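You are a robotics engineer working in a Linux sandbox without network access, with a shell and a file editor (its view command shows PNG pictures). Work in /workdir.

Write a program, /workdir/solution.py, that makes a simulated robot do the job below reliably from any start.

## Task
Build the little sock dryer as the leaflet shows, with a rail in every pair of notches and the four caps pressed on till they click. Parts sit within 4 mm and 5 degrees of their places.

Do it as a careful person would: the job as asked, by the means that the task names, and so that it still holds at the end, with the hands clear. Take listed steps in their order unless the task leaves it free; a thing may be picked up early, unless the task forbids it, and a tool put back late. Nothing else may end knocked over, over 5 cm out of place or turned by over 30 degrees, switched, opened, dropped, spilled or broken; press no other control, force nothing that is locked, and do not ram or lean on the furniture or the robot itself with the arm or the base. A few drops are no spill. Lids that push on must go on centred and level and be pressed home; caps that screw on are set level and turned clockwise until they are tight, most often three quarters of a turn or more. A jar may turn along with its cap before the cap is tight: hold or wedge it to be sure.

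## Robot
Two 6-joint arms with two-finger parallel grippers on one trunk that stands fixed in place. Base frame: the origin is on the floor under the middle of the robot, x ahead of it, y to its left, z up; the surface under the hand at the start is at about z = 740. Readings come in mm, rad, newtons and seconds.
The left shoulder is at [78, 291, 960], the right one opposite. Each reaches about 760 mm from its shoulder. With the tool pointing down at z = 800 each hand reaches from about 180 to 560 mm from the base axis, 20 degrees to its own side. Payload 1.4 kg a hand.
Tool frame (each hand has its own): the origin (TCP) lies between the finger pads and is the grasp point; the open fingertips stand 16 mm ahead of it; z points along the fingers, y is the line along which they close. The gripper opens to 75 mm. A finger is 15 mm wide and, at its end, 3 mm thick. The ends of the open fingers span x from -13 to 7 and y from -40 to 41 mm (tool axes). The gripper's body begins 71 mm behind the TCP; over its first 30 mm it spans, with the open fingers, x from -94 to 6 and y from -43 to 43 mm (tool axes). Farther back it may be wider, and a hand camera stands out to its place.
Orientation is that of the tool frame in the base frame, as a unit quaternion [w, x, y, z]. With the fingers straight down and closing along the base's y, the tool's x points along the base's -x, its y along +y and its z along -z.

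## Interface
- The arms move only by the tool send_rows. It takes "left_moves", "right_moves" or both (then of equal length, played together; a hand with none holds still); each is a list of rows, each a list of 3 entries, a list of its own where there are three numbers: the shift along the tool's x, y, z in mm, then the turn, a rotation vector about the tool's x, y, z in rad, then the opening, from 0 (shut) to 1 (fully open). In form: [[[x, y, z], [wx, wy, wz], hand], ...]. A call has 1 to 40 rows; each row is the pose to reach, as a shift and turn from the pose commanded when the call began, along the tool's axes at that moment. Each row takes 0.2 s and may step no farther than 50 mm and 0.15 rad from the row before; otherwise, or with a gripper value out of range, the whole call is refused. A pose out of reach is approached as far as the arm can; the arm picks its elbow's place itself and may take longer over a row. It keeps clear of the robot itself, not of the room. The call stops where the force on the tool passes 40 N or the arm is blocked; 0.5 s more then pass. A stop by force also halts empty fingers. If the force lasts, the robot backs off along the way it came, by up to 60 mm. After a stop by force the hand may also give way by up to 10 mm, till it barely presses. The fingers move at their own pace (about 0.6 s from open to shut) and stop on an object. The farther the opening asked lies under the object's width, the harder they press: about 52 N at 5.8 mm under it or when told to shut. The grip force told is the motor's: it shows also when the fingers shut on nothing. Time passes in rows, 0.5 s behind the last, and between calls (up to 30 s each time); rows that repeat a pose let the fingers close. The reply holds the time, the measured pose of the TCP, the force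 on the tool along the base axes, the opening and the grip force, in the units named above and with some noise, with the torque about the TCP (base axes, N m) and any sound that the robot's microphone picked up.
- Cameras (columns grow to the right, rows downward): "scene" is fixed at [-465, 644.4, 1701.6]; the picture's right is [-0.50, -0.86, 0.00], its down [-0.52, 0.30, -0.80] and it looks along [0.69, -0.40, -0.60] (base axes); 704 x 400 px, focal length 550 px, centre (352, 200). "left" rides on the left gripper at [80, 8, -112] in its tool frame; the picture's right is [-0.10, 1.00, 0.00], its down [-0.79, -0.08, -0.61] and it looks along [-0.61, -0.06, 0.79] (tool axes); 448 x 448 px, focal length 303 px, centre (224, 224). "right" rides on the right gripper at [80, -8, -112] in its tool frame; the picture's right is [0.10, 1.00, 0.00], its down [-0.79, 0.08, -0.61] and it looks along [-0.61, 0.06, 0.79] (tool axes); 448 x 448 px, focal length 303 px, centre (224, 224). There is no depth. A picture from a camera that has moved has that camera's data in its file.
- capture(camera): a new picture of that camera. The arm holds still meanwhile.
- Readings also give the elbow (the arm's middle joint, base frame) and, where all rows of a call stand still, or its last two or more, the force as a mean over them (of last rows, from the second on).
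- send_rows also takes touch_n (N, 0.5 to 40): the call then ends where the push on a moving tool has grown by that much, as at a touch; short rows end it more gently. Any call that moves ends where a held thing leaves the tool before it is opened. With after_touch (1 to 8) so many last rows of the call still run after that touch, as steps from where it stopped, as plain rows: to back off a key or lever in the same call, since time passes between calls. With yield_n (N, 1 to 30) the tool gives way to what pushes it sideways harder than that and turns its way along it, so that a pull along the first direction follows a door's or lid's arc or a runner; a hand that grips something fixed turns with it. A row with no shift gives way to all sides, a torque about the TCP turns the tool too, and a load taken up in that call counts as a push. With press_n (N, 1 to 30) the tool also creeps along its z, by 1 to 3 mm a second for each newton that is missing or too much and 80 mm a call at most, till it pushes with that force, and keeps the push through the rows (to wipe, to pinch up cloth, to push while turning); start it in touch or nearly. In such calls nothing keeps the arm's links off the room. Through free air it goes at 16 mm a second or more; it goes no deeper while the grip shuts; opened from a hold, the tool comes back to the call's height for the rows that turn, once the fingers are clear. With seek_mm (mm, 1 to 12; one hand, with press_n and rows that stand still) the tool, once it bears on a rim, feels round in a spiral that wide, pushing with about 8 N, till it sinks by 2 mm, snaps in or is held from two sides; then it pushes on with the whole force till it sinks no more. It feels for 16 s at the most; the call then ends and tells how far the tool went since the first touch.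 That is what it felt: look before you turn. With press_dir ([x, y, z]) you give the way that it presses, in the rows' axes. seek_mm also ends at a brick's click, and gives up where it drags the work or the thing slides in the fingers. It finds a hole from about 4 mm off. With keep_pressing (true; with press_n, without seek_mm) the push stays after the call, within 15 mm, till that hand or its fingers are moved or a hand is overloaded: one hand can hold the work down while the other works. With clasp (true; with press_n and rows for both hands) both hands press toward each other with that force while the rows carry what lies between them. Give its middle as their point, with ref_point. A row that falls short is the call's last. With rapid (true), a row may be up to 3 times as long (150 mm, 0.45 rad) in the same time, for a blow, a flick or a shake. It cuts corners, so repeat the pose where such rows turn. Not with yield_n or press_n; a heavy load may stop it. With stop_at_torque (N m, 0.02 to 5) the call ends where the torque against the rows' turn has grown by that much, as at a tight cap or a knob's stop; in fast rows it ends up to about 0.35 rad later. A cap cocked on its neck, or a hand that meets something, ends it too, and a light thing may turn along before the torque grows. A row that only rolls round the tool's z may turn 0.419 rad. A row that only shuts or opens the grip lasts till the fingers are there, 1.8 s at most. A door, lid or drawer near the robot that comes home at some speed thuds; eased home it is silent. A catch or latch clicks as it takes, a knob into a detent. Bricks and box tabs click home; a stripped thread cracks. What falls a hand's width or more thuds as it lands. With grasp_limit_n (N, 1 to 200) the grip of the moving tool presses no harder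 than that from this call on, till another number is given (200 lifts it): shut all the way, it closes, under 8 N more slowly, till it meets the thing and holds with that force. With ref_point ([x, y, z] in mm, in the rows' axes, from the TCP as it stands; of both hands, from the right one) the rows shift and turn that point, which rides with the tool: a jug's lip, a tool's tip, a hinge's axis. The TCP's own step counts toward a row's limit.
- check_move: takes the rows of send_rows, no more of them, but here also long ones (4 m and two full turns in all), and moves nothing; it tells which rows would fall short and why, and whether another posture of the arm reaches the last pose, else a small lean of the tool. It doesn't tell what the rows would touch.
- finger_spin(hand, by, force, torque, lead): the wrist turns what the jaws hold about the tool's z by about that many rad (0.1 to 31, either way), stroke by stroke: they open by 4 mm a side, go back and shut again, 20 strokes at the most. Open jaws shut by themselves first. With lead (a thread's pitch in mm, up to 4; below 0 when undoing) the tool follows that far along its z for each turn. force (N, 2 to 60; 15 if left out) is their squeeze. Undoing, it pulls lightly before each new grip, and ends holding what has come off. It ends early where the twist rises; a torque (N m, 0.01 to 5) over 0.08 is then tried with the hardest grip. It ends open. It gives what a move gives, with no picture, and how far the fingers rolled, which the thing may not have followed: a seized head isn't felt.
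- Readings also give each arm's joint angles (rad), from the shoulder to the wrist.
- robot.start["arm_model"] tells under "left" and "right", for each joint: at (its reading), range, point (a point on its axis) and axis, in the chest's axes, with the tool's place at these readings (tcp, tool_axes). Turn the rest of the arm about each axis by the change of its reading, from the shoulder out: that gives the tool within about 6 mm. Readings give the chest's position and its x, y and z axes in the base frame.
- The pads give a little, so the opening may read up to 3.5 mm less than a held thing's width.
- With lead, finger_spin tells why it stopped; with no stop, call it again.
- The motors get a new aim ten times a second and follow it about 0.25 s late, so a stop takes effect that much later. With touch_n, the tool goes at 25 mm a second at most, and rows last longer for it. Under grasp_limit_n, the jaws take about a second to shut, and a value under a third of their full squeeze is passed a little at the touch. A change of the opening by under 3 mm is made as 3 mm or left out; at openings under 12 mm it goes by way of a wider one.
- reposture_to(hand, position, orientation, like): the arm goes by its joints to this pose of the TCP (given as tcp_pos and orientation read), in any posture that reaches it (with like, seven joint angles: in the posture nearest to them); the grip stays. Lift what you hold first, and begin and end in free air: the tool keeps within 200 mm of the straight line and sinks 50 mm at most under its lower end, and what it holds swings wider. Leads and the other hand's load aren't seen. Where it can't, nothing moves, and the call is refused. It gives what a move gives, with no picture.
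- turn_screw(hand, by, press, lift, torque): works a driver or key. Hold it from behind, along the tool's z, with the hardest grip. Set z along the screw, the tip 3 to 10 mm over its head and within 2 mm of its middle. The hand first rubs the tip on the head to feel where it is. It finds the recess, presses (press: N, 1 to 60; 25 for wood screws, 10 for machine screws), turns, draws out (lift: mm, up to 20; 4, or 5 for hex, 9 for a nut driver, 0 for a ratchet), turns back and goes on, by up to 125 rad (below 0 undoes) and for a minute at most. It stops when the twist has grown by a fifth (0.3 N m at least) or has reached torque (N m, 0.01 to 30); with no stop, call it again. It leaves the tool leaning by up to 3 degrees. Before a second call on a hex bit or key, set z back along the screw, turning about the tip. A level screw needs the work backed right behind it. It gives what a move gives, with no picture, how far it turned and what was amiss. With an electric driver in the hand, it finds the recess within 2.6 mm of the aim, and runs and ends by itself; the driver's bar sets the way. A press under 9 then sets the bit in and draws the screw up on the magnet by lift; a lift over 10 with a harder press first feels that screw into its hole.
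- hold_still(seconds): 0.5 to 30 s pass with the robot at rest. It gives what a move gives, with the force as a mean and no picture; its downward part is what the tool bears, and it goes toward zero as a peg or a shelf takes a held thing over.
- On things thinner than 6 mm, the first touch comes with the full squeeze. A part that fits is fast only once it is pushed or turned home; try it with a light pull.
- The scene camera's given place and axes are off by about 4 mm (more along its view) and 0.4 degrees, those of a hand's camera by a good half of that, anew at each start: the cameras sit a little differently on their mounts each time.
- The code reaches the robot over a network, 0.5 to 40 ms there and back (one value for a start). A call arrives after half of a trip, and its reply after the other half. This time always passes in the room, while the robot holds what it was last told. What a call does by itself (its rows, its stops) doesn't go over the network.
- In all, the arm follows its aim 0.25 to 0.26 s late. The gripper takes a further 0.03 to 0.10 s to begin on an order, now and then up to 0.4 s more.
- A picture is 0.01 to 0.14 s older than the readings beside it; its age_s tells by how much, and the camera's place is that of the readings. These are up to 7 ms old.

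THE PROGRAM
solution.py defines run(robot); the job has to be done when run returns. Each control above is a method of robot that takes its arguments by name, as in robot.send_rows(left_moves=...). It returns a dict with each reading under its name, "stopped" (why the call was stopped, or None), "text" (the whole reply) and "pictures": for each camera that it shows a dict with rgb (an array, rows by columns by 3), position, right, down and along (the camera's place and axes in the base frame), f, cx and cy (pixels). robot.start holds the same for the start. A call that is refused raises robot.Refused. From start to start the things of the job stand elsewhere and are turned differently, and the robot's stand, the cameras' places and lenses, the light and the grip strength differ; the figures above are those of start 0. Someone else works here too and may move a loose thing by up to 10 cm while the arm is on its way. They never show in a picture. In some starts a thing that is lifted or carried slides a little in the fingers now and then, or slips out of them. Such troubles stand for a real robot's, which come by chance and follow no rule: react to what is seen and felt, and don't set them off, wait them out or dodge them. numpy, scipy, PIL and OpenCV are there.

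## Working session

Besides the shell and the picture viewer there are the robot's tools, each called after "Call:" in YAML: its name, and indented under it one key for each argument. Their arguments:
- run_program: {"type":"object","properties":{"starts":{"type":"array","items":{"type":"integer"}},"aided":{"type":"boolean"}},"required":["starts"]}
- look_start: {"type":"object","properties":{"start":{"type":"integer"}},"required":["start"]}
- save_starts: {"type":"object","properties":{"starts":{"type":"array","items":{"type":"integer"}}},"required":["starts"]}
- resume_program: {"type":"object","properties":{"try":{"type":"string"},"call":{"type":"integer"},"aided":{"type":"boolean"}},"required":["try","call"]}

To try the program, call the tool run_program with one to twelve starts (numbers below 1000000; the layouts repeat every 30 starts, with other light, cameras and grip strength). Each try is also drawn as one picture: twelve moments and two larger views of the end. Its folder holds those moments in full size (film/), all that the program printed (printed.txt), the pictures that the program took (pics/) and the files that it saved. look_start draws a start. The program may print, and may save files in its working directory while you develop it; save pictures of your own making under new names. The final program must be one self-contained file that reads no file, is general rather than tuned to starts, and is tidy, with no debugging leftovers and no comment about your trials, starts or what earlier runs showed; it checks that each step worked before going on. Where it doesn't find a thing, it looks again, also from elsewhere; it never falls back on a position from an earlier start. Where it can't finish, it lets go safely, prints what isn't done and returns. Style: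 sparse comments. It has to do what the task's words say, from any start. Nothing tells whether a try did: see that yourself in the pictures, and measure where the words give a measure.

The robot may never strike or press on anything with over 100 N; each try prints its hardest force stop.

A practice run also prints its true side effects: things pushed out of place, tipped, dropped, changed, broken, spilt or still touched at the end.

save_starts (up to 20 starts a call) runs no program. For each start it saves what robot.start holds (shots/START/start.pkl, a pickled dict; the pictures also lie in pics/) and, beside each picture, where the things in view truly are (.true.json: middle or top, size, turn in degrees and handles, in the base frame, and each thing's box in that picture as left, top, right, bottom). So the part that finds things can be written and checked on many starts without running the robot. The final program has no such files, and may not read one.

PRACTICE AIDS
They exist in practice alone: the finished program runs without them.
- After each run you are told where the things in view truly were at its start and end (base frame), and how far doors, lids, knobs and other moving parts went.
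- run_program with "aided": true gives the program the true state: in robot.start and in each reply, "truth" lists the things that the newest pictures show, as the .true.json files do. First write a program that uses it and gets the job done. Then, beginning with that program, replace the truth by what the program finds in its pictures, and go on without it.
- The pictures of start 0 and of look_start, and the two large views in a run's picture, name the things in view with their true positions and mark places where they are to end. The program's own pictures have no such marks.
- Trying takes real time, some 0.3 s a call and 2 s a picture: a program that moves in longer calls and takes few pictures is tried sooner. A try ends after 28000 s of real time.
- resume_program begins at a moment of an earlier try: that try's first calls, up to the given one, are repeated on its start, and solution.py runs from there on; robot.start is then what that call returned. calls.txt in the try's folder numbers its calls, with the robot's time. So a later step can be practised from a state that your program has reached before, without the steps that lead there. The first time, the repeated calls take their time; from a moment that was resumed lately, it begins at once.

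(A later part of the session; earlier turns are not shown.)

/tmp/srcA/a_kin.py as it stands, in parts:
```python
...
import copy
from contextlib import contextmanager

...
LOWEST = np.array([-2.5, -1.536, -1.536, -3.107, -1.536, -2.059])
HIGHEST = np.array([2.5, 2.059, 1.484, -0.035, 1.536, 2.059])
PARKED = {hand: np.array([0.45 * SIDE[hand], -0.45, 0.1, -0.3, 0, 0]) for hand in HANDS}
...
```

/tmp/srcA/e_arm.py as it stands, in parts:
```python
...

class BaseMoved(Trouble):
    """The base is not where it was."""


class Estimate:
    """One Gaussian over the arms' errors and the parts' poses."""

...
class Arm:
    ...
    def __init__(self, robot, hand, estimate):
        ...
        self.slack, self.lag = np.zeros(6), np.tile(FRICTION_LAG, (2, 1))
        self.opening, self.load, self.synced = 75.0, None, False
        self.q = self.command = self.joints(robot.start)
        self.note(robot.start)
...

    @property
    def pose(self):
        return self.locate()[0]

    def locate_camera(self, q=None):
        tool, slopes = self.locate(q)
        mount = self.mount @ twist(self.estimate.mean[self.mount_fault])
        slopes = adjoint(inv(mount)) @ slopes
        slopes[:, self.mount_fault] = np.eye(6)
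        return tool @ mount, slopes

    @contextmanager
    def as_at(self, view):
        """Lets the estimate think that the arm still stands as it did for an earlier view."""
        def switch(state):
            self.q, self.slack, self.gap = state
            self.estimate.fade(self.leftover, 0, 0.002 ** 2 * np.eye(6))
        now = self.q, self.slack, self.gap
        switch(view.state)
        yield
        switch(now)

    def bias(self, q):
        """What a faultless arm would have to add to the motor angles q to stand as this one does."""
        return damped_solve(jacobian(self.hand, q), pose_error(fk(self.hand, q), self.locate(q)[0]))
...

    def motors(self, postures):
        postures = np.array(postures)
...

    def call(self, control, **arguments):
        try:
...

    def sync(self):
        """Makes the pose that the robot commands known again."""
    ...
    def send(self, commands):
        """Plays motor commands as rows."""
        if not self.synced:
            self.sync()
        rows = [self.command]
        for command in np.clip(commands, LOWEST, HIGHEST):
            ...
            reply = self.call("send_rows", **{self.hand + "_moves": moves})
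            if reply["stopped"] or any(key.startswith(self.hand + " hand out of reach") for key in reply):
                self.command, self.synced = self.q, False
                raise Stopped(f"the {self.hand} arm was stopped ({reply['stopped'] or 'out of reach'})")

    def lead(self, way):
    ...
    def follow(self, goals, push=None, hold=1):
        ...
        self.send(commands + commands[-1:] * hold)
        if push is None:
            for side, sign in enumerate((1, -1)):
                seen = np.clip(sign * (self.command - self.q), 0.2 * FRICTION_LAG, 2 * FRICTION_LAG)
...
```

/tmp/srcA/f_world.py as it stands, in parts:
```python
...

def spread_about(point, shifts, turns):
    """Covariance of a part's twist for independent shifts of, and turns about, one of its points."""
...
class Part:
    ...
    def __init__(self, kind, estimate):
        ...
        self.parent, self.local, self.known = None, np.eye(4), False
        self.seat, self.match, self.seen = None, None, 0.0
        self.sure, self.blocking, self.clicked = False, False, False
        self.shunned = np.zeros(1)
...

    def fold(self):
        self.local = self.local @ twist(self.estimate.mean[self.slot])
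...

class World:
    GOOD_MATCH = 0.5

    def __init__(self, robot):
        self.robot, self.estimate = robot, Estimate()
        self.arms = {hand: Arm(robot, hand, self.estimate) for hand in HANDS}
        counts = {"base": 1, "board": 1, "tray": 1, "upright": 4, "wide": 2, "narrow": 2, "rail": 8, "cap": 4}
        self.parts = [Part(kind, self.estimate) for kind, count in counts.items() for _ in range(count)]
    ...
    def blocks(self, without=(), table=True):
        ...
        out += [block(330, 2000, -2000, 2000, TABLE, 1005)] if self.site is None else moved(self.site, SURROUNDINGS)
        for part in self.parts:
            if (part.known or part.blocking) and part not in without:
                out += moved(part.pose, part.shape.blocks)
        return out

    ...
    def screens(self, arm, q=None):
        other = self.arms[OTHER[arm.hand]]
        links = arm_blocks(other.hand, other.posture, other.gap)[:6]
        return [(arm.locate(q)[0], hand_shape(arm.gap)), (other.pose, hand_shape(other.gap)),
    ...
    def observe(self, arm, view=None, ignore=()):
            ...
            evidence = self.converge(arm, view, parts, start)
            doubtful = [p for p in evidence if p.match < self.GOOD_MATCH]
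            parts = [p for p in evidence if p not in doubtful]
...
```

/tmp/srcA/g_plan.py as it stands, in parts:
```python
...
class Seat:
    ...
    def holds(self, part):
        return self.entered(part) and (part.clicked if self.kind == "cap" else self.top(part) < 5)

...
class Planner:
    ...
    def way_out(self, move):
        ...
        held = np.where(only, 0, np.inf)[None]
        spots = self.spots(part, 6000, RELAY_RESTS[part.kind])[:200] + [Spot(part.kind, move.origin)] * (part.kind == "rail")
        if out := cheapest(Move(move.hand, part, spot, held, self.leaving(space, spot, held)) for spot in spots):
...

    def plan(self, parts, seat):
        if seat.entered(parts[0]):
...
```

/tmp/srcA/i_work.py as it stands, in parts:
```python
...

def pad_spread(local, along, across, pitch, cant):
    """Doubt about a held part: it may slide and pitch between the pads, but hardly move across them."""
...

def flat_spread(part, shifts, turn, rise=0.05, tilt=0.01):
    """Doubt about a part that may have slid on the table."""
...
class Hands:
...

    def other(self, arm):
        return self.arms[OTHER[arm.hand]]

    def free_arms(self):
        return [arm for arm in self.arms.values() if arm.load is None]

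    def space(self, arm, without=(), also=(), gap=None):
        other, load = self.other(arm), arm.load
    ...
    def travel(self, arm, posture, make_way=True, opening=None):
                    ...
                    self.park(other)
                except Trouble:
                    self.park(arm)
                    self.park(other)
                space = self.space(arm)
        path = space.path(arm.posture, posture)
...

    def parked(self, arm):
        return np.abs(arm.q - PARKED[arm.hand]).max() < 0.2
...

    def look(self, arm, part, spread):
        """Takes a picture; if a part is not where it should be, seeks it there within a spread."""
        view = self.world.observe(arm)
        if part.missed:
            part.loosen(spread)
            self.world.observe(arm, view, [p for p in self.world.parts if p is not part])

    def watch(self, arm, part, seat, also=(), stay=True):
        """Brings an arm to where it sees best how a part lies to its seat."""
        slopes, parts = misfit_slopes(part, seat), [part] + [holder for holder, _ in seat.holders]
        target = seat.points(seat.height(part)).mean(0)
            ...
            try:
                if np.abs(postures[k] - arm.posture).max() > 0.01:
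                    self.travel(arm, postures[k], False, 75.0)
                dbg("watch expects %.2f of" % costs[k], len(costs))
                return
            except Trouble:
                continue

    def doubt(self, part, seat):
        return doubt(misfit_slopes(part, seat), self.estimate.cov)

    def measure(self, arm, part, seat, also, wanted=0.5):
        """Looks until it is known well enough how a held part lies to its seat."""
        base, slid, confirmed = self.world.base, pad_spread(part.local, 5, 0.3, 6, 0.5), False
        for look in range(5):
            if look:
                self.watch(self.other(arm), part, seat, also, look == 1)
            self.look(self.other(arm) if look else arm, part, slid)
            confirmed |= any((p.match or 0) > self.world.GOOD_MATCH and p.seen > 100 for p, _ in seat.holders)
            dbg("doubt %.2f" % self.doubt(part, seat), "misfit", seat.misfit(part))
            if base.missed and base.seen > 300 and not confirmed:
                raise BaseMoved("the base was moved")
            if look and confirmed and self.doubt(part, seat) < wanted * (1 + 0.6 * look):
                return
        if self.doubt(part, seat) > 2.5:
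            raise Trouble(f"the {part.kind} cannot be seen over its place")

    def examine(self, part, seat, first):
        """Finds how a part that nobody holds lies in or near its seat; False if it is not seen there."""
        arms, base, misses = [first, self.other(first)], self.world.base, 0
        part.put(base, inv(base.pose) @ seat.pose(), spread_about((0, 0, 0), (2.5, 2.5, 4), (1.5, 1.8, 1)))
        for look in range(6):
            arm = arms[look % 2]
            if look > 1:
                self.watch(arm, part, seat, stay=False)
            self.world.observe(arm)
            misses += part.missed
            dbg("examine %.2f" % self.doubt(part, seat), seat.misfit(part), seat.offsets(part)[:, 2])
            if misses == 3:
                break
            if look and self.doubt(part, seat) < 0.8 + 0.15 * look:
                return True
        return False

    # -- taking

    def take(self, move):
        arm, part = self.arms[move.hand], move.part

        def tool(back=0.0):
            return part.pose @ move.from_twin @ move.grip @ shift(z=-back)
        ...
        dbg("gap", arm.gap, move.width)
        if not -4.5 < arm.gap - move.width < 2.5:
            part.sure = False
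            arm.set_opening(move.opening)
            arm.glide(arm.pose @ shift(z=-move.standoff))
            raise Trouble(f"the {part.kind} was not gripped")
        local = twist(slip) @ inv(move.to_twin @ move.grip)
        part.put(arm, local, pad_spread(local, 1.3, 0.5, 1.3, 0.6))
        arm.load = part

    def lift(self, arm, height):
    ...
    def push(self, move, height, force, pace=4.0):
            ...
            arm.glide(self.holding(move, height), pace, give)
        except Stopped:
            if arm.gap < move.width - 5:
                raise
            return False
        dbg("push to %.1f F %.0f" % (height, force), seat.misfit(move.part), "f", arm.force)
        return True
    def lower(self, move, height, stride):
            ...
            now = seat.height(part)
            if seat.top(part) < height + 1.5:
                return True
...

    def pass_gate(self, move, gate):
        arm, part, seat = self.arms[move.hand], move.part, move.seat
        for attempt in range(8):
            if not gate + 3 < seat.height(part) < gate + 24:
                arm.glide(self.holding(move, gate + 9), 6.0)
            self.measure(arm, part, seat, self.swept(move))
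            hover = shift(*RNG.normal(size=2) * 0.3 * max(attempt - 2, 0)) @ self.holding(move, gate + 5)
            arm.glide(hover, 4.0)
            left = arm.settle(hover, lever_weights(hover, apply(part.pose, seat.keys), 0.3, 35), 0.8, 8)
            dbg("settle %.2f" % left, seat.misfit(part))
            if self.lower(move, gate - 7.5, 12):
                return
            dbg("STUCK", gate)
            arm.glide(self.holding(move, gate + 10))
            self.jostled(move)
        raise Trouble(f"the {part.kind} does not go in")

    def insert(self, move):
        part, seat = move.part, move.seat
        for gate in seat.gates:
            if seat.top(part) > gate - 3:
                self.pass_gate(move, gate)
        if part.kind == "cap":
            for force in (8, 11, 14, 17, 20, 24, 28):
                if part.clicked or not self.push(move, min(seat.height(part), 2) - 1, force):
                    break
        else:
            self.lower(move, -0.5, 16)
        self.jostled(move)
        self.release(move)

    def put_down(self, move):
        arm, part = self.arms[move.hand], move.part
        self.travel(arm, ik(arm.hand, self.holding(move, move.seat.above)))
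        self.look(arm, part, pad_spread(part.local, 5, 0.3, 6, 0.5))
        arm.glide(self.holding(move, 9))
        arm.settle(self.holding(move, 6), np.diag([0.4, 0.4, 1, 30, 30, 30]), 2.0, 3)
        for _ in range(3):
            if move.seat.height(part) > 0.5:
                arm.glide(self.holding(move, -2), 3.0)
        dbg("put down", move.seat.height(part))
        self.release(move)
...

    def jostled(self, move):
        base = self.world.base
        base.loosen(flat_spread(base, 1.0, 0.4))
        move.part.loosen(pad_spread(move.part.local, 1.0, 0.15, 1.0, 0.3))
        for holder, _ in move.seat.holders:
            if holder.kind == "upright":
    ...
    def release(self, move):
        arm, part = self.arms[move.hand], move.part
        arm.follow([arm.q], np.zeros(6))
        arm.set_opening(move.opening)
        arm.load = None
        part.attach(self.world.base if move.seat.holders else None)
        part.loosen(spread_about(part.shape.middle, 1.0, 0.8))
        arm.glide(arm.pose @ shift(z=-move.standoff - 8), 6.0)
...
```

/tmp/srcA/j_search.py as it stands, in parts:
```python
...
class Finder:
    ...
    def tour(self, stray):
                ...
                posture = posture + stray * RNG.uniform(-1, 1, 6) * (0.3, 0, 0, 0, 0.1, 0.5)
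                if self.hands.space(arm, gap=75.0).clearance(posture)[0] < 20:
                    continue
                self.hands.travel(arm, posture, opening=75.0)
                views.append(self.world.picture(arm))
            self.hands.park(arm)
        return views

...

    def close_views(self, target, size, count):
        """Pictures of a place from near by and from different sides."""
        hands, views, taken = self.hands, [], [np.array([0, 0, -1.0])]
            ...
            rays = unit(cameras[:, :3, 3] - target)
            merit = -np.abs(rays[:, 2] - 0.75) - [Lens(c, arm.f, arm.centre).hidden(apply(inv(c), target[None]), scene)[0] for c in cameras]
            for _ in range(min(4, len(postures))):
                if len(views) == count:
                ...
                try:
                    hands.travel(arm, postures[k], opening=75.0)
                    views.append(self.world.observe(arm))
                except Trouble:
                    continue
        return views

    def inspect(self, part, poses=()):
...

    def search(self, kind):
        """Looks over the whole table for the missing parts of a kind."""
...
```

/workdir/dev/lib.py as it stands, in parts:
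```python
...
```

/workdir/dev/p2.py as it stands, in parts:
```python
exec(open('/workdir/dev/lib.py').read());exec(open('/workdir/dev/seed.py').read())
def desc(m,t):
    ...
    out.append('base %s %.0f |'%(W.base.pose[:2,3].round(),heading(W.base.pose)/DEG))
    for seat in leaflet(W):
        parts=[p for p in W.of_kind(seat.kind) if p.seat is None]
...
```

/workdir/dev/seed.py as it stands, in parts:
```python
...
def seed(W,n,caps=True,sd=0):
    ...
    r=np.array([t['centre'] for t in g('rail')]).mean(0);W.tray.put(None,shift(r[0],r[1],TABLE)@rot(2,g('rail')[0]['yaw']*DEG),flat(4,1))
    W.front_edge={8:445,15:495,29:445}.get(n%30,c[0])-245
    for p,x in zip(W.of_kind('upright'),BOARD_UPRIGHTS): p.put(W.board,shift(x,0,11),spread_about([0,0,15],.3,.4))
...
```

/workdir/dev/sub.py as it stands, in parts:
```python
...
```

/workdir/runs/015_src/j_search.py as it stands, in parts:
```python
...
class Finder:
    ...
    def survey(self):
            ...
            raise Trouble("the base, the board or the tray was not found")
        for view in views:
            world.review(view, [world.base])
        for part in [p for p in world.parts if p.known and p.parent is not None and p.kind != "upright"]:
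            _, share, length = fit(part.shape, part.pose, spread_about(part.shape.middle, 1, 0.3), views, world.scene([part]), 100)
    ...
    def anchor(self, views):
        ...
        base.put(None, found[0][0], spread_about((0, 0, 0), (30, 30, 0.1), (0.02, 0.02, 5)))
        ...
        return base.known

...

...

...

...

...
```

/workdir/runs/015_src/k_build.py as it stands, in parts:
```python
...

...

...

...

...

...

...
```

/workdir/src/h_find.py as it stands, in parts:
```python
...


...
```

```bash
cd /workdir && cat > /tmp/e1.py <<'EOF'
exec(open('/workdir/dev/sub.py').read())
sub('a_kin.py','HIGHEST = np.array([2.5, 2.059, 1.484,','HIGHEST = np.array([2.5, 2.059, 1.2,')
cut('e_arm.py','class BaseMoved','class Estimate','''class Dropped(Trouble):
    """A part has left the fingers."""


class Moved(Trouble):
    """The base, the board or the tray is not where it was."""

    def __init__(self, holder):
        super().__init__(f"the {holder.kind} was moved")
        self.holder = holder


''')
sub('e_arm.py','''        self.opening, self.load, self.synced = 75.0, None, False
''','''        self.opening, self.load, self.load_width = 75.0, None, 0.0
        self.partner, self.synced = None, False
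''')
cut('e_arm.py','    def call(self','    def sync','''    @property
    def dropped(self):
        return self.load is not None and self.gap < 0.5 * self.load_width

    def lose_command(self):
        self.command, self.synced = self.q, False

    def call(self, control, **arguments):
        try:
            reply = getattr(self.robot, control)(**arguments)
        except self.robot.Refused as refusal:
            self.lose_command()
            raise Trouble(f"the {self.hand} arm was refused a move ({refusal})")
        self.note(reply)
        self.partner.gap = reply[self.partner.hand + "_finger_gap"]
        if reply["stopped"]:  # a stop resets the aim of both arms
            self.partner.note(reply)
            self.partner.lose_command()
        if self.load and any(sound in str(reply.get("heard")) for sound in ("snap", "click")):
            self.load.clicked = True
        dbg_reply(reply)
        return reply

''')
sub('e_arm.py','''            if reply["stopped"] or any(key.startswith(self.hand + " hand out of reach") for key in reply):
                self.command, self.synced = self.q, False
                raise Stopped(f"the {self.hand} arm was stopped ({reply['stopped'] or 'out of reach'})")
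''','''            stopped = reply["stopped"] or next((key for key in reply if key.startswith(self.hand + " hand out of reach")), None)
            if stopped:
                self.lose_command()
            for arm in (self, self.partner):
                if arm.dropped:
                    raise Dropped(f"the {arm.load.kind} slipped out of the fingers")
            if stopped:
                raise Stopped(f"the {self.hand} arm was stopped ({stopped})")
''')
sub('e_arm.py','''        if push is None:
            for side, sign''','''        if push is None and np.abs(self.command - self.q).max() > 0.08:
            dbg("NOTE far from command", (self.command - self.q) * 1000)
            self.lose_command()
        elif push is None:
            for side, sign''')
sub('f_world.py','''        counts = {"base"''','''        for hand, other in OTHER.items():
            self.arms[hand].partner = self.arms[other]
        counts = {"base"''')
sub('f_world.py','''        other = self.arms[OTHER[arm.hand]]
''','''        other = arm.partner
''')
sub('f_world.py','''        self.seat, self.match, self.seen = None, None, 0.0
''','''        self.seat, self.match, self.seen, self.misses = None, None, 0.0, 0
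''')
sub('f_world.py','''    def fold(self):''','''    @property
    def found(self):
        return self.match is not None and self.match > GOOD_MATCH

    def fold(self):''')
sub('f_world.py','''class World:
    GOOD_MATCH = 0.5

''','''class World:
''')
sub('f_world.py','''def spread_about(''','''GOOD_MATCH = 0.5


def spread_about(''')
sub('f_world.py','p.match < self.GOOD_MATCH','not p.found')
sub('f_world.py','self.seat, self.match, self.seen, self.misses = None, None, 0.0, 0','self.seat, self.match, self.seen = None, None, 0.0')

# ---- skills
f='i_work.py'
cut(f,'    def other(self, arm)','    def free_arms','')
cut(f,'    def space(self','    def parked','''    def space(self, arm, also=(), gap=None):
        load = arm.load
        balls = load and Cluster(6, np.c_[apply(load.local, load.shape.balls[:, :3]), load.shape.balls[:, 3]])
        blocks = self.world.blocks([load]) + padded(arm.partner.blocks + list(also), ELBOW_ROOM)
        return Space(arm.hand, blocks, arm.gap if gap is None else gap, balls)

    def make_way(self, arm, posture):
        """Parks the other arm if it stands near the way to a posture."""
        room = Space(arm.hand, arm.partner.blocks, 75.0, self.space(arm).load, 90.0)
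        if room.clearance(np.linspace(arm.posture, posture, 12)).min() < 80:
            try:
                self.park(arm.partner)
            except Dropped:
                raise
            except Trouble:
                self.park(arm)
                self.park(arm.partner)

    def travel(self, arm, posture, make_way=True, opening=None):
        if not reachable(posture):
            raise Trouble(f"the {arm.hand} arm cannot reach its goal")
        if opening is not None and self.space(arm).clearances(arm.posture, opening)[0, 0] > 12:
            arm.set_opening(opening)
        if make_way and not self.parked(arm.partner):
            self.make_way(arm, posture)
        for last_try in (False, False, True):
            space = self.space(arm)
            path = space.path(arm.posture, posture)
            if path is None:
                raise Trouble(f"no free way for the {arm.hand} arm")
            dbg("travel", arm.hand, len(path), "clear %.0f" % space.clearance(space.paced(path)).min())
            start = arm.q
            try:
                arm.follow(arm.motors([path[0], *space.paced(path)])[1:], hold=2)
                break
            except Stopped:
                arm.follow([arm.q + (start - arm.q) * min(40 / (Space.stride(start, arm.q) + 1), 1)])
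                if last_try or not make_way:
                    raise
                self.park(arm.partner)
        if opening is not None:
            arm.set_opening(opening)

''')
sub('e_arm.py','''    def motors(self''','''    @property
    def blocks(self):
        return arm_blocks(self.hand, self.posture, self.gap)

    def motors(self''')
sub('f_world.py','''        other = arm.partner
        links = arm_blocks(other.hand, other.posture, other.gap)[:6]
''','''        other = arm.partner
        links = other.blocks[:6]
''')
sub(f,'''def pad_spread(''','''ELBOW_ROOM = 18.0  # the robot refuses to bring its arms close to each other


def pad_spread(''')
cut(f,'    def look(self','    def watch','''    def seek(self, view, part, spread):
        """Seeks, within a spread, a part that a picture did not show where it should be."""
        part.loosen(spread)
        self.world.observe(view.arm, view, [p for p in self.world.parts if p is not part])

''')
sub(f,'''                return
            except Trouble:
                continue
''','''                return
            except Dropped:
                raise
            except Trouble:
                continue
''')
cut(f,'    def measure(self','    # -- taking','''    def measure(self, arm, part, seat, also, wanted=0.5):
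        """Looks until it is known well enough how a held part lies to its seat."""
        base, seat_found, part_found, sought = self.world.base, False, False, False
        for look in range(6):
            if look:
                self.watch(arm.partner, part, seat, also, look == 1)
            view = self.world.observe(arm.partner if look else arm)
            part_found = part.found or (part_found and not part.missed)
            if part.missed and not sought and (look or part.kind != "upright"):
                sought = True
                self.seek(view, part, slip_spread(part))
            seat_found |= any(p.found and p.seen > 100 for p, _ in seat.holders)
            dbg("doubt %.2f" % self.doubt(part, seat), "misfit", seat.misfit(part))
            if base.missed and base.seen > 300 and not seat_found:
                raise Moved(base)
            if look and seat_found and part_found and self.doubt(part, seat) < wanted * (1 + 0.6 * look):
                return
        if self.doubt(part, seat) > 2.5:
            raise Trouble(f"the {part.kind} cannot be seen over its place")

    def examine(self, part, seat, first):
        """Finds how a part that nobody holds lies in or near its seat; False if it is not seen there."""
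        arms, base, misses, found = [first, first.partner], self.world.base, 0, False
        rise = 0.5 if part.kind == "upright" else 4  # an upright that has entered its socket drops to the floor
        part.put(base, inv(base.pose) @ seat.pose(), spread_about((0, 0, 0), (2.5, 2.5, rise), (1.5, 1.8, 1)))
        for look in range(6):
            arm = arms[look % 2]
            if look > 1:
                self.watch(arm, part, seat, stay=False)
            self.world.observe(arm)
            misses, found = misses + part.missed, found or part.found
            dbg("examine %.2f" % self.doubt(part, seat), seat.misfit(part), seat.offsets(part)[:, 2])
            if misses == 3 + found:
                break
            if look and found and self.doubt(part, seat) < 0.8 + 0.15 * look:
                return True
        return False

''')
sub(f,'''def flat_spread(''','''def slip_spread(part):
    return pad_spread(part.local, 5, 0.3, 6, 0.5)


def flat_spread(''')
sub(f,'''        self.world.observe(arm)
        if part.missed:
            part.sure = False
            raise (BaseMoved if part is self.world.base else Trouble)(f"the {part.kind} is not where it was")
''','''        self.world.observe(arm)
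        if part.missed:
            holder = part if part is self.world.base else part.parent
            if holder is not None and holder.missed:
                raise Moved(holder)
            part.sure = False
            raise Trouble(f"the {part.kind} is not where it was")
''')
sub(f,'-4.5 < arm.gap - move.width < 2.5','-4.5 < arm.gap - move.width < 1')
sub(f,'''        arm.load = part
''','''        arm.load, arm.load_width = part, arm.gap
''')
sub(f,'''        except Stopped:
            if arm.gap < move.width - 5:
                raise
            return False
''','''        except Stopped:
            return False
''')
cut(f,'    def pass_gate(self','    def insert','''    def pass_gate(self, move, gate):
        arm, part, seat = self.arms[move.hand], move.part, move.seat
        depth = 20 if part.kind == "upright" else 7.5
        for attempt in range(4):
            if not gate + 3 < seat.height(part) < gate + 24:
                arm.glide(self.holding(move, gate + 9), 6.0)
            self.measure(arm, part, seat, self.swept(move))
            hover = shift(*RNG.normal(size=2) * 0.4 * max(attempt - 1, 0)) @ self.holding(move, gate + 5)
            arm.glide(hover, 4.0)
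            left = arm.settle(hover, lever_weights(hover, apply(part.pose, seat.keys), 0.3, 35), 0.8, 8)
            dbg("settle %.2f" % left, seat.misfit(part))
            if left < 4 and self.lower(move, gate - depth, 12) and norm(seat.offsets(part)[:, :2]).max() < 5:
                return
            dbg("STUCK", gate)
            arm.glide(shift(z=gate + 14 - seat.height(part)) @ arm.pose)
            self.jostled(move, 1.5 + attempt)
        raise Trouble(f"the {part.kind} does not go in")

''')
sub(f,'''        self.look(arm, part, pad_spread(part.local, 5, 0.3, 6, 0.5))
''','''        view = self.world.observe(arm)
        if part.missed and part.kind != "upright":
            self.seek(view, part, slip_spread(part))
''')
sub(f,'''    def jostled(self, move):
        base = self.world.base
        base.loosen(flat_spread(base, 1.0, 0.4))
        move.part.loosen(pad_spread(move.part.local, 1.0, 0.15, 1.0, 0.3))
''','''    def jostled(self, move, slip=1.0):
        base = self.world.base
        base.loosen(flat_spread(base, 1.0, 0.4))
        move.part.loosen(pad_spread(move.part.local, slip, 0.15, slip, 0.3))
''')
sub(f,'''        arm.set_opening(move.opening)
        arm.load = None
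        part.attach''','''        arm.load = None
        arm.set_opening(move.opening)
        part.attach''')

# ---- finder
f='j_search.py'
sub(f,'''        for view in views:
            world.review(view, [world.base])
''','''        world.site = world.board.pose
        for view in views:
            world.review(view, [world.base])
''')
sub(f,'''        matches = [world.review(view) and (base.match or 0) for _, _, view in found]
        dbg("anchor matches", np.array(matches) * 100)
        base.known = max(matches) > world.GOOD_MATCH
        return base.known
''','''        base.known = self.confirm(base, [view for _, _, view in found])
        return base.known

    def confirm(self, part, views):
        """Corrects the estimate with earlier views; True if any of them shows a part where it is thought to be."""
        return any([self.world.review(view) and part.found for view in views])
''')
cut(f,'    def allowed(self','    def recognise','''    def allowed(self, centre=None, radius=None):
        site = self.world.site

        def test(points):
            good = (points[:, 0] > 165) & (centre is None or norm(points[:, :2] - centre[:2]) < radius)
            for pose, half, _, _ in [] if site is None else moved(site, SURROUNDINGS):
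                good &= (np.abs(apply(inv(pose), points)) > half)[:, :2].any(1)
            return good
        return test

''')
sub(f,'''        if part.known:
            for view in views:
                world.review(view)
            part.sure = True
''','''        if part.known and part.kind == "cap":
            self.check_cap(part, views)
        if part.known:
            self.confirm(part, views)
            part.sure = True

    def check_cap(self, cap, views):
        for more in (0, 2):
            cap.known, cap.blocking = False, True
            views += self.close_views(cap.middle, cap.shape.size, more)
            cap.blocking = False
            pose, share, lead = turn_cap(cap.pose, views, self.world.scene())
            dbg("cap", share, lead, pose[2, 2])
            cap.put(None, pose, loose_spread(cap.shape, 0.5))
            cap.known = share > 0.75
            if cap.known and lead > 0.1:
                return
''')
sub('h_find.py','all ways are tried: pose, share and length matched','all ways are tried: pose, share matched, lead over other ways')
sub('h_find.py','''        tried.append((share + length / 1500 + 0.6 * dark - doubt, pose, share, length))
    dbg("cap ways", np.array([t[0] for t in tried]) * 100)
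    return max(tried, key=lambda t: t[0])[1:]
''','''        tried.append((share + length / 1500 + 0.6 * dark - doubt, pose, share))
    dbg("cap ways", np.array([t[0] for t in tried]) * 100)
    score, pose, share = max(tried, key=lambda t: t[0])
    return pose, share, score - max(s for s, other, _ in tried if other[:3, 2] @ pose[:3, 2] < 0.7)
''')
cut(f,'    def find_base',None,'''    def find_again(self, holder):
        """Finds the base, the board or the tray, with what it holds, after it has been moved."""
        world, former = self.world, holder.pose
        others = [p for p in world.parts if holder in (p, p.parent) or p.kind in ("board", "tray")]
        for attempt in range(3):
            views = self.tour(True) if attempt else self.close_views(holder.middle, 250, 2)
            guesses = [(former, 30, 6)]
            pose, score = hunt(PROBES[holder.kind][0], [Clues(v, world.scene(others)) for v in views], self.allowed(holder.middle, 200))
            if score > 0.3:
                guesses.append((pose @ rot(2, PI * (pose[:3, 0] @ former[:3, 0] < 0)), 5, 1.5))
            fits = [fit(holder.shape, guess, spread_about(holder.shape.middle, (s, s, 0.1), (0.02, 0.02, turn)), views, world.scene([holder]), 1500)
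                    for guess, s, turn in guesses]
            dbg("find again", holder.kind, score, [f[1:] for f in fits])
            pose = max(fits, key=lambda f: f[2])[0]
            holder.put(None, shift(*pose[:2, 3], TABLE) @ rot(2, heading(pose)), spread_about(holder.shape.middle, (4, 4, 0.1), (0.02, 0.02, 1.5)))
            if self.confirm(holder, views):
                return
            holder.put(None, former, spread_about(holder.shape.middle, (4, 4, 0.1), (0.02, 0.02, 1.5)))
        raise Trouble(f"the {holder.kind} is not to be found")
''')
EOF
python3 /tmp/e1.py && grep -n "self.other\|BaseMoved\|GOOD_MATCH\|find_base" src/*.py
```

```text
src/f_world.py:3:GOOD_MATCH = 0.5
src/f_world.py:52:        return self.match is not None and self.match > GOOD_MATCH
src/k_build.py:42:            self.finder.find_base()
src/k_build.py:79:            except BaseMoved:
src/k_build.py:81:                self.finder.find_base()
src/k_build.py:99:        except BaseMoved:
src/k_build.py:100:            self.finder.find_base()
```

```bash
cd /workdir && cat > /tmp/e2.py <<'EOF'
exec(open('/workdir/dev/sub.py').read())
f='i_work.py'
sub(f,'''            except Dropped:
                raise
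''','',0)
cut(f,'        for last_try in','        if opening is not None:\n            arm.set_opening(opening)\n\n    def parked','''        space = self.space(arm)
        path = space.path(arm.posture, posture)
        if path is None:
            raise Trouble(f"no free way for the {arm.hand} arm")
        dbg("travel", arm.hand, len(path), "clear %.0f" % space.clearance(space.paced(path)).min())
        arm.follow(arm.motors([path[0], *space.paced(path)])[1:], hold=2)
''')
sub(f,'if seat.top(part) < height + 1.5:','if seat.top(part) < height + 1.5 or part.clicked:')
sub(f,'''            if left < 4 and self.lower(move, gate - depth, 12) and norm(seat.offsets(part)[:, :2]).max() < 5:
                return
''','''            entered = left < 4 and self.lower(move, gate - depth, 12) and norm(seat.offsets(part)[:, :2]).max() < 5
            if entered or part.clicked:
                return
''')
cut(f,'    def insert(self','    def put_down','''    def insert(self, move):
        """Brings a part as far home as it goes, and lets go of it."""
        part, seat = move.part, move.seat
        try:
            for gate in seat.gates:
                if seat.top(part) > gate - 3:
                    self.pass_gate(move, gate)
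            if part.kind == "cap":
                self.press(move)
            else:
                self.lower(move, -0.5, 16)
        except Trouble as trouble:
            dbg("NOTE", trouble)
            if not seat.entered(part):
                raise
        self.jostled(move)
        self.release(move)

    def press(self, move):
        for force in (8, 11, 14, 17, 20, 24, 28):
            if move.part.clicked or not self.push(move, min(move.seat.height(move.part), 2) - 1, force):
                return

''')
f='e_arm.py'
sub(f,'''    def lose_command''','''    def check_loads(self):
        for arm in (self, self.partner):
            if arm.dropped:
                raise Trouble(f"the {arm.load.kind} slipped out of the fingers")

    def lose_command''')
cut(f,'class Dropped','class Moved','')
sub(f,'''            for arm in (self, self.partner):
                if arm.dropped:
                    raise Dropped(f"the {arm.load.kind} slipped out of the fingers")
''','''            self.check_loads()
''')
sub(f,'''        if not self.synced:
            self.sync()
''','''        self.check_loads()
        if not self.synced:
            self.sync()
''')
sub(f,'if self.load and any(','if self.load and self.load.kind == "cap" and any(')
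f='f_world.py'
sub(f,'self.seat, self.match, self.seen = None, None, 0.0','self.seat, self.match, self.seen, self.credit = None, None, 0.0, 0')
sub(f,'''        for part in self.parts:
            part.fold()
''','''        for part in self.parts:
            part.fold()
            part.credit += int(part.found) - int(part.missed)
''')
f='i_work.py'
sub(f,'''            holder = part if part is self.world.base else part.parent
            if holder is not None and holder.missed:
                raise Moved(holder)
            part.sure = False
''','''            part.sure, holder = False, part if part is self.world.base else part.parent
            if holder is not None and holder.missed:
                raise Moved(holder)
''')
f='j_search.py'
sub(f,'''                if self.hands.space(arm, gap=75.0).clearance(posture)[0] < 20:
                    continue
                self.hands.travel(arm, posture, opening=75.0)
                views.append(self.world.picture(arm))
            self.hands.park(arm)
''','''                if self.hands.space(arm, gap=75.0).clearance(posture)[0] > 20:
                    with suppress(Trouble):
                        self.hands.travel(arm, posture, opening=75.0)
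                        views.append(self.world.picture(arm))
            with suppress(Trouble):
                self.hands.park(arm)
''')
sub('a_kin.py','import contextmanager','import contextmanager, suppress')
sub(f,'''    def close_views(self, target, size, count):
        """Pictures of a place from near by and from different sides."""''','''    def close_views(self, target, size, count, along=(0, 0, 0)):
        """Pictures of a place from near by and from different sides, by preference along an axis."""''')
sub(f,'''            merit = -np.abs(rays[:, 2] - 0.75) - [Lens(c, arm.f, arm.centre).hidden(apply(inv(c), target[None]), scene)[0] for c in cameras]
''','''            hidden = [Lens(c, arm.f, arm.centre).hidden(apply(inv(c), target[None]), scene)[0] for c in cameras]
            merit = 2 * np.abs(rays @ along) - np.abs(rays[:, 2] - 0.75) - hidden
''')
sub(f,'''                try:
                    hands.travel(arm, postures[k], opening=75.0)
                    views.append(self.world.observe(arm))
                except Trouble:
                    continue
''','''                with suppress(Trouble):
                    hands.travel(arm, postures[k], opening=75.0)
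                    views.append(self.world.observe(arm))
''')
cut(f,'    def check_cap','    def search','''    def check_cap(self, cap, views):
        """Tells which way a cap's mouth points, with more pictures of its ends if need be."""
        cap.known, cap.blocking = False, True
        pose, share, lead = turn_cap(cap.pose, views, self.world.scene())
        dbg("cap", share, lead, pose[2, 2])
        if share < 0.75 or lead < 0.1:
            views += self.close_views(cap.middle, cap.shape.size, 2, pose[:3, 2])
            pose, share, lead = turn_cap(pose, views, self.world.scene())
            dbg("cap again", share, lead, pose[2, 2])
        cap.put(None, pose, loose_spread(cap.shape, 0.5))
        cap.known, cap.blocking = share > 0.72, False

''')
f='i_work.py'
sub(f,'''            try:
                if np.abs(postures[k] - arm.posture).max() > 0.01:
                    self.travel(arm, postures[k], False, 75.0)
                dbg("watch expects %.2f of" % costs[k], len(costs))
                return
            except Trouble:
                continue
''','''            with suppress(Trouble):
                if np.abs(postures[k] - arm.posture).max() > 0.01:
                    self.travel(arm, postures[k], False, 75.0)
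                dbg("watch expects %.2f of" % costs[k], len(costs))
                return
''')
f='g_plan.py'
cut(f,'        spots = self.spots(part, 6000, RELAY','    def plan(','''        for rests, room in ((RELAY_RESTS[part.kind], 14), (RELAY_RESTS[part.kind] + [np.eye(4)] * (part.kind == "upright"), 7)):
            spots = self.spots(part, 6000, rests, room)[:200] + [Spot(part.kind, move.origin)] * (part.kind == "rail")
            if out := cheapest(Move(move.hand, part, spot, held, self.leaving(space, spot, held)) for spot in spots):
                out.seat.final = out.seat.final @ out.to_twin @ inv(move.to_twin)
                out.to_twin = move.to_twin
                return out
        return None

''')
f='k_build.py'
cut(f,'class Builder',None,'''class Builder:
    MOST_SETBACKS = 30

    def __init__(self, robot):
        self.world = World(robot)
        self.hands, self.planner = Hands(self.world), Planner(self.world)
        self.finder, self.steps = Finder(self.hands), leaflet(self.world.base)
        self.move, self.setbacks = None, 0

    def build(self):
        self.wake()
        self.finder.survey()
        self.set_up_base()
        self.assemble()

    def assemble(self):
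        while step := next((step for step in self.steps if not all(seat.part for seat in step)), None):
            dbg_check(self, step[0].kind)
            self.fill(self.next_seat(step))
            if step[0].kind == "rail" and all(seat.part for seat in step):
                self.audit()

    def wake(self):
        for arm in self.world.arms.values():
            self.world.calibrate_mount(arm, View(self.world.robot.start["pictures"][arm.hand]))
            arm.follow(np.linspace(arm.q, arm.q - (0, 0.25, 0, 0, 0, 0), 5)[1:])
            self.hands.park(arm)

    def set_up_base(self):
        for _ in range(3):
            try:
                move = self.planner.building_site()
                if move is None:
                    return
                self.hands.slide(move)
            except Trouble as trouble:
                dbg("TROUBLE", trouble)
            self.finder.find_again(self.world.base)

    def next_seat(self, step):
        """The empty seat that lies farthest from the hand that will likely fill it."""
        source = self.world.tray if step[0].kind == "rail" else self.world.board
        root = min(ROOT.values(), key=lambda r: norm(r - source.middle))
        return max((seat for seat in step if seat.part is None), key=lambda seat: norm(seat.pose()[:3, 3] - root))

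    def supply(self, kind):
        """The parts of a kind that are free and have been seen well."""
        free = [p for p in self.world.of_kind(kind) if p.seat is None]
        for attempt in range(4):
            for part in free:
                if part.known and not part.sure:
                    self.finder.inspect(part)
            known = [p for p in free if p.known]
            if len(known) == len(free) or (known and attempt):
                return known
            self.finder.search(kind)
        raise Trouble(f"no {kind} is to be found")

    def fill(self, seat):
        for _ in range(12):
            try:
                self.free_hands()
                parts = self.supply(seat.kind)
                astray = [p for p in parts if norm(p.middle - apply(seat.pose(), p.shape.middle)) < seat.gates[0] + 15]
                self.move = self.planner.plan(astray or parts, seat)
                if self.move is None:
                    raise Trouble(f"no way was found to bring the {seat.kind} to its place")
                dbg_move(self.world, self.move)
                self.carry_out(self.move)
                if seat.part:
                    return
            except Trouble as trouble:
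                self.take_note(trouble)
                if self.move:
                    self.move.shun()
        raise Trouble(f"the {seat.kind} could not be put in its place")

    def take_note(self, trouble):
        dbg("TROUBLE", trouble)
        self.setbacks += 1
        if self.setbacks > self.MOST_SETBACKS:
            raise trouble
        if isinstance(trouble, Moved):
            with suppress(Trouble):
                self.finder.find_again(trouble.holder)

    def carry_out(self, move):
        hands, arm, part, seat = self.hands, self.world.arms[move.hand], move.part, move.seat
        height, entered = lift_of(part), seat.holders and seat.entered(part)
        hands.take(move)
        if not entered:
            hands.lift(arm, height)
        if not seat.holders:
            return hands.put_down(move)
        for attempt in range(3):
            try:
                if attempt or not entered:
                    hands.bring(move)
                hands.insert(move)
                break
            except Trouble as trouble:
                if arm.load is None:
                    break
                if attempt == 2 or arm.dropped:
                    raise
                self.take_note(trouble)
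                hands.jostled(move, 4)
                hands.park(arm.partner)
        self.check(part, seat, arm)

    def check(self, part, seat, arm):
        """Books a part as seated if it is heard or seen to be; else finds out how it lies."""
        left_at = part.pose
        if not part.clicked:
            if not self.hands.examine(part, seat, arm):
                part.put(None, left_at, loose_spread(part.shape))
                self.finder.inspect(part, [seat.pose(height) for height in np.arange(0, seat.gates[0] + 12, 12)])
            if not (part.known and seat.holds(part)):
                raise Trouble(f"the {part.kind} is not home")
        self.book(part, seat)

    def book(self, part, seat):
        base = self.world.base
        seat.part, part.seat = part, seat
        part.put(base, inv(base.pose) @ seat.pose(), spread_about(*PLAY[part.kind]))

    def audit(self):
        """Looks at the rails from several sides; a notch that has lost its rail counts as empty again."""
        rails = [p for p in self.world.of_kind("rail") if p.seat]
        for rail in rails:
            rail.credit = 0
            rail.loosen(spread_about((0, 0, 0), (0.5, 0.5, 3), (0.1, 1.2, 0.2)))
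        views = self.finder.close_views(np.mean([rail.middle for rail in rails], 0), 120, 4)
        dbg("NOTE audit", [rail.credit for rail in rails], np.array([rail.seat.top(rail) for rail in rails]))
        for rail in rails if views else []:
            seat = rail.seat
            if rail.credit > 0 and seat.holds(rail):
                self.book(rail, seat)
                continue
            seat.part = rail.seat = None
            try:
                self.check(rail, seat, views[-1].arm)
            except Trouble as trouble:
                self.take_note(trouble)

    def free_hands(self):
        """Puts down, or looks for, the part of a move that failed."""
        for arm in self.world.arms.values():
            part = arm.load
            if arm.dropped:
                dbg("DROPPED")
                last, arm.load = part.pose, None
                lying = shift(*part.middle[:2], TABLE) @ rot(2, heading(last)) @ RESTS[part.kind][0]
                part.put(None, lying, loose_spread(part.shape))
                self.finder.inspect(part, [last, self.move.origin])
            elif part is not None:
                move = self.planner.way_out(self.move)
                if move is None:
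                    raise Trouble(f"there is no room to put the {part.kind} down")
                self.hands.put_down(move)

    def finish(self):
        """Lets go, draws the hands back and tells what is not done."""
        for _ in range(2):
            with suppress(Trouble):
                self.free_hands()
            for arm in self.world.arms.values():
                with suppress(Trouble):
                    self.hands.park(arm)
        missing = [seat.kind for step in self.steps for seat in step if seat.part is None]
        for kind in dict.fromkeys(missing):
            print(f"Not in place: {missing.count(kind)} x {NAMES.get(kind, kind)}")
        if not missing:
            print("The sock dryer is built.")


def run(robot):
    builder = Builder(robot)
    try:
        builder.build()
    except Trouble as trouble:
        print("Stopped early:", trouble)
    finally:
        builder.finish()
''')
sub(f,'''

class Builder''','''NAMES = {"wide": "wide arm", "narrow": "narrow arm"}


class Builder''')
sub('g_plan.py','''        return self.entered(part) and (part.clicked if self.kind == "cap" else self.top(part) < 5)''','''        return part.clicked if self.kind == "cap" else self.entered(part) and self.top(part) < 5''')
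EOF
python3 /tmp/e2.py && python3 dev/lint.py && grep -n "^PLAY" -A5 src/k_build.py
```

```text
undefined hand in top
undefined y in top
undefined kind in top
undefined rests in top
undefined pitch in top
undefined x in top
undefined rows in top
undefined rest in top
unused x0 in arm_blocks
unused z0 in arm_blocks
unused z1 in arm_blocks
unused layer in pillow
unused y in arm_shape
unused inner in hand_shape
unused rings in fingertips_shape
unused m in block_shape
unused x in block_shape
unused y in block_shape
unused reach in fit
unused level in arm_grips
unused across in arm_grips
unused along in arm_grips
undefined self in top
undefined part in top
unused blocks in spaces
unused keys in arms
unused gates in arms
unused tops in rails
unused middle in turn_cap
unused point_slopes in misfit_slopes
unused rise in misfit_slopes
unused slopes in watch
unused parts in watch
unused scene in clues
unused world in anchor
unused scene in close_views
unused world in inspect
unused others in find_again
attrs? {'Refused', 'misfit', 'capture', 'reduceat'}
unused set()
4:PLAY = {"upright": ((0, 0, 15), 0.25, (0.35, 0.35, 0.1)), "wide": ((0, 0, 0), (0.8, 0.8, 0.2), (0.6, 0.15, 0.5)),
5-        "narrow": ((0, 0, 0), (1.3, 1.3, 0.2), (0.6, 0.15, 0.8)), "rail": ((0, 0, 0), (1.8, 0.7, 0.4), (0.1, 0.1, 0.3)),
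6-        "cap": ((0, 0, 0), 1.2, (1, 1, 0.1))}
7-NAMES = {"wide": "wide arm", "narrow": "narrow arm"}
8-
9-
```

```bash
cd /workdir && cat > /tmp/e3.py <<'EOF'
exec(open('/workdir/dev/sub.py').read())
sub('i_work.py','''        arm.follow([arm.q], np.zeros(6))
        arm.load = None
''','''        arm.load = None
        arm.follow([arm.q], np.zeros(6))
''')
sub('/workdir/dev/seed.py',"    W.front_edge=","    W.site=W.board.pose;W.front_edge=")
sub('/workdir/dev/p2.py',"for seat in leaflet(W):","for seat in [s for st in leaflet(W.base) for s in st]:")
EOF
python3 /tmp/e3.py
cat > dev/devsol.py <<'EOF'
exec(open('/workdir/dev/lib.py').read())
def run(robot):
    robot,n=begin(robot)
    try:
        B=Builder(robot);G.B=B;G.snap='.';G.limit=1150;G.troubles=9
        try: B.build()
        except Trouble as t: dbg('END trouble',t)
        B.finish();checkpoint(B,'END')
    except BaseException: traceback.print_exc(file=G.out);traceback.print_exc(limit=-2)
EOF
cp dev/devsol.py solution.py
cat > dev/build.py <<'EOF'
# joins src into one self-contained file without the dbg statements
import glob,re,ast,sys
parts=[open(f).read().rstrip('\n')+'\n' for f in sorted(glob.glob('/workdir/src/[a-y]_*.py'))]
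lines=[l for l in '\n\n'.join(parts).split('\n') if not re.match(r'\s*dbg\w*\(',l)]
src='\n'.join(lines)
ast.parse(src);assert 'dbg' not in src
open(sys.argv[1] if len(sys.argv)>1 else '/workdir/solution.py','w').write(src);print(len(lines),'lines, longest',max(map(len,lines)))
EOF
cat dev/lay.py; python3 dev/fake.py 0 2>&1 | tail -5; tail -5 /tmp/start0/log.txt
```

```text
import json,glob,pickle,numpy as np
def truth(n):
    out={}
    for f in glob.glob(f'/workdir/shots/{n}/pics/*.true.json'):
        d=json.load(open(f)); d=d if isinstance(d,list) else d.get('things',d)
        for t in d: out[(t['name'],tuple(t['centre']))]=t
    return list(out.values())
if __name__=='__main__':
    for n in [0]+list(range(2,30))+[31]:
        T=truth(n);s=pickle.load(open(f'/workdir/shots/{n}/start.pkl','rb'))
        g=lambda k:[t for t in T if k in t['name']]
        b=g('base');u=np.array([t['centre'] for t in g('upright')]);r=np.array([t['centre'] for t in g('rail')])
        print(n,'base',b[0]['centre'],b[0].get('yaw'),'up',u.mean(0).round(),len(u),'rail',r.mean(0).round(),len(r),np.round(s['chest position']),np.round(s['left_tcp_pos']),np.round(s['right_tcp_pos']))
s=pickle.load(open('/workdir/shots/0/start.pkl','rb'));p=s['pictures']['scene']
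if __name__=='__main__':
  for z in (870,893):
    for uv in [(281,358),(610,217),(688,260),(534,345),(372,368),(600,255)]:
        d=np.array(p['along'])+np.array(p['right'])*(uv[0]-352)/550+np.array(p['down'])*(uv[1]-200)/550
        print(z,uv,(p['position']+d*(z-p['position'][2])/d[2]).round())
Not in place: 4 x upright
Not in place: 2 x wide arm
Not in place: 8 x rail
Not in place: 2 x narrow arm
Not in place: 4 x cap
[57] travel right 2 clear 40
[59] travel right 2 clear 40
[60] anchor [0. 0. 0. 0. 0. 0. 0. 0.]
[60] END trouble the base, the board or the tray was not found
[60] CHECKPOINT END clock 0 real 9 cpu 12
```

```bash
cd /workdir && cat > dev/far.py <<'EOF'
# which loose arms cannot be taken?
exec(open('/workdir/dev/lib.py').read())
for n in map(int,sys.argv[1:]):
    class Rb: start=pickle.load(open(f'/workdir/shots/{n if n!=1 else 31}/start.pkl','rb'))
    W=World(Rb);seed(W,n,caps=False);P=Planner(W)
    for p in W.of_kind('wide','narrow'):
        if p.parent is None:
            l=inv(W.board.pose)@p.pose
            if abs(l[0,3])<5 and l[2,2]>.9: continue
            ends=apply(p.pose,[(-ARM_HALF[p.kind],0,13),(ARM_HALF[p.kind],0,13)])
            t=P.takings(p,P.spaces(p))
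            print(n,p.kind,p.middle.round(),'local',apply(l,(0,0,13)).round(),'yaw %.0f up %.1f'%(heading(p.pose)/DEG,p.pose[2,2]),'r ends',norm(ends[:,:2]-ROOT['right'][:2]).round(),norm(ends[:,:2]-ROOT['left'][:2]).round(),{h:(int(np.isfinite(c).any(0).sum()),round(float(c.min()),1)) for h,c in t.items()})
EOF
python3 dev/far.py $(seq 0 29) 2>&1 | cut -c1-190
```

```text
2 wide [ 530. -234.  764.] local [-15. 136.  24.] yaw 177 up 1.0 r ends [582. 368.] [791. 640.] {'left': (9, 0.5), 'right': (213, 0.0)}
2 narrow [ 701. -338.  764.] local [156.  32.  24.] yaw 95 up 1.0 r ends [657. 636.] [962. 849.] {'left': (0, inf), 'right': (8, 0.0)}
5 wide [ 697. -137.  762.] local [152. 233.  22.] yaw 21 up 1.0 r ends [549. 766.] [716. 839.] {'left': (0, inf), 'right': (24, 0.0)}
7 wide [ 591. -169.  764.] local [146. 151.  24.] yaw -1 up 1.0 r ends [442. 653.] [630. 795.] {'left': (9, 0.7), 'right': (188, 0.0)}
8 wide [ 632. -341.  752.] local [184.  31.  12.] yaw -92 up 0.0 r ends [580. 588.] [784. 941.] {'left': (0, inf), 'right': (23, 0.0)}
9 wide [ 601. -208.  764.] local [156.  62.  24.] yaw -99 up 1.0 r ends [593. 524.] [687. 808.] {'left': (0, inf), 'right': (21, 0.1)}
10 narrow [ 696. -295.  764.] local [151.  75.  24.] yaw -91 up 1.0 r ends [642. 638.] [823. 922.] {'left': (0, inf), 'right': (6, 0.9)}
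13 wide [ 600. -232.  764.] local [155.  38.  24.] yaw 80 up 1.0 r ends [523. 586.] [825. 702.] {'left': (0, inf), 'right': (29, 0.1)}
16 wide [ 453. -128.  753.] local [  8. 242.  13.] yaw -1 up 0.0 r ends [333. 530.] [512. 661.] {'left': (17, 0.4), 'right': (137, 0.0)}
16 narrow [ 609. -284.  764.] local [164.  86.  24.] yaw -176 up 1.0 r ends [623. 475.] [850. 757.] {'left': (0, inf), 'right': (86, 0.0)}
17 narrow [629. -55. 752.] local [184. 165.  12.] yaw 88 up 0.0 r ends [592. 655.] [711. 637.] {'left': (0, inf), 'right': (0, inf)}
19 wide [662. -58. 763.] local [167. 212.  23.] yaw -176 up 1.0 r ends [753. 546.] [792. 614.] {'left': (17, 0.7), 'right': (55, 0.0)}
20 narrow [ 604. -162.  764.] local [159. 158.  24.] yaw -82 up 1.0 r ends [574. 558.] [660. 771.] {'left': (0, inf), 'right': (29, 0.0)}
23 wide [ 582. -101.  764.] local [ 87. 219.  24.] yaw -1 up 1.0 r ends [459. 661.] [574. 749.] {'left': (41, 0.2), 'right': (192, 0.0)}
25 narrow [ 630. -355.  752.] local [185.  15.  12.] yaw -83 up 0.0 r ends [561. 593.] [808. 931.] {'left': (0, inf), 'right': (7, 7.1)}
28 wide [ 583. -259.  752.] local [188.  11.  12.] yaw -98 up 0.0 r ends [558. 512.] [702. 838.] {'left': (0, inf), 'right': (34, 0.0)}
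29 wide [ 386. -229.  764.] local [-69.  46.  24.] yaw 177 up 1.0 r ends [440. 230.] [689. 567.] {'left': (23, 0.1), 'right': (115, 0.0)}
```

```bash
cd /workdir && (python3 dev/p2.py 5 8 17 10 20 > /tmp/pa.txt 2>&1 & python3 dev/p2.py 25 2 9 13 28 > /tmp/pb.txt 2>&1; wait); cat /tmp/pa.txt /tmp/pb.txt | sed -E 's/ r[LR][0-9]+\([^)]*\)//g; s/ u[LR][0-9]\([^)]*\)//g' | cut -c1-520
```

```text
5 26s bL~22(w25,0>0) base [505.  18.] -21 | wR4(w12,42>42) wR~32(w12,42>42) wR17(w10,52>52) nR4(w12,30>30) nR~28(w12,0>0) nL16(w10,58>58) cL6(w17,40>40) cL7(w17,40>40) cR12(w17,0>90) cR~24(w17,20>0) cR13(w17,30>80)
8 24s bL~2(w12,0>0) base [383.  65.] -44 | wR6(w12,42>42) wR~33(w10,31>31) wL13(w10,12>78) nR4(w12,30>30) nR4(w12,30>30) cL3(w17,20>20) cR11(w17,20>70) cL~23(w17,40>30) cL11(w17,20>90) cR~26(w17,40>30) cR10(w17,30>80)
17 24s bL~15(w12,0>0) bL~13(w12,0>0) base [367. 145.] -7 | wR6(w12,42>42) wL12(w10,39>39) nR4(w12,24>24) FAIL-narrow cL5(w17,30>30) cR14(w17,20>70) cR~22(w17,20>0) cR11(w17,20>90) cR~29(w17,30>41) cL12(w17,40>70)
10 20s bL~20(w25,0>0) base [471.  17.] 170 | wR~26(w12,36>36) wR13(w10,46>46) wR4(w12,42>42) nR~26(w12,0>0) nL14(w10,52>52) nR13(w10,39>39) cL14(w17,50>50) cR13(w17,20>70) cL5(w17,40>40) cR~23(w17,50>20) cR8(w17,20>90)
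20 21s bL~5(w12,0>0) base [379. 100.] -49 | wR6(w12,42>42) wR7(w12,42>42) nR4(w12,36>36) nR~27(w10,26>26) nR7(w12,42>42) cL5(w17,40>40) cR13(w17,10>80) cR~23(w17,30>17) cR9(w17,30>80) cL~23(w17,20>0) cL11(w17,30>80)
25 32s bL~3(w12,0>0) base [404.  51.] 133 | wR7(w12,42>42) wR8(w12,24>24) nR4(w12,30>30) nR18(w10,32>58) cL10(w17,40>40) cR18(w17,15>90) cR~23(w17,20>20) cL9(w17,40>50) cR~21(w17,30>40) cL8(w17,40>70)
2 16s bL~9(w25,15>15) base [475.  46.] -53 | wR4(w12,42>42) wR4(w12,42>42) nR4(w12,42>42) nR~25(w10,46>46) nR4(w12,36>36) cL5(w17,30>30) cL7(w17,40>40) cR9(w17,30>60) cR12(w17,0>90)
/workdir/dev/p2.py:3: RuntimeWarning: invalid value encountered in arccos
  a=m.part.pose@m.from_twin@m.grip;b=m.seat.pose()@m.to_twin@m.grip;ti=lambda x:np.degrees(np.arccos(-x[2,2]))
9 27s bL~10(w12,0>0) base [382. 140.] 159 | wR6(w12,42>42) wR~28(w12,6>6) wR9(w12,42>42) nR5(w12,42>42) nR4(w12,30>30) cR29(w17,15>90) cR~23(w17,30>40) cR11(w17,20>90) cR~26(w17,30>40) cR14(w17,20>90) cR~22(w17,30>40) cR11(w17,20>90)
13 25s bL~8(w12,0>0) base [394. 131.] -29 | wR6(w12,42>42) wR19(w10,58>58) nR4(w12,36>36) nR5(w12,36>36) cL3(w17,20>20) cL5(w17,40>40) cL~25(w17,50>20) cL10(w17,30>80) cL~30(w17,30>40) cL17(w17,20>90)
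28 24s bL~8(w12,0>0) base [369. 146.] -43 | wR7(w26,30>90) wL12(w10,33>33) nL6(w12,42>42) nL12(w10,33>33) cL8(w17,30>30) cR28(w17,15>90) cR~23(w17,30>40) cL10(w17,50>60) FAIL-cap
```

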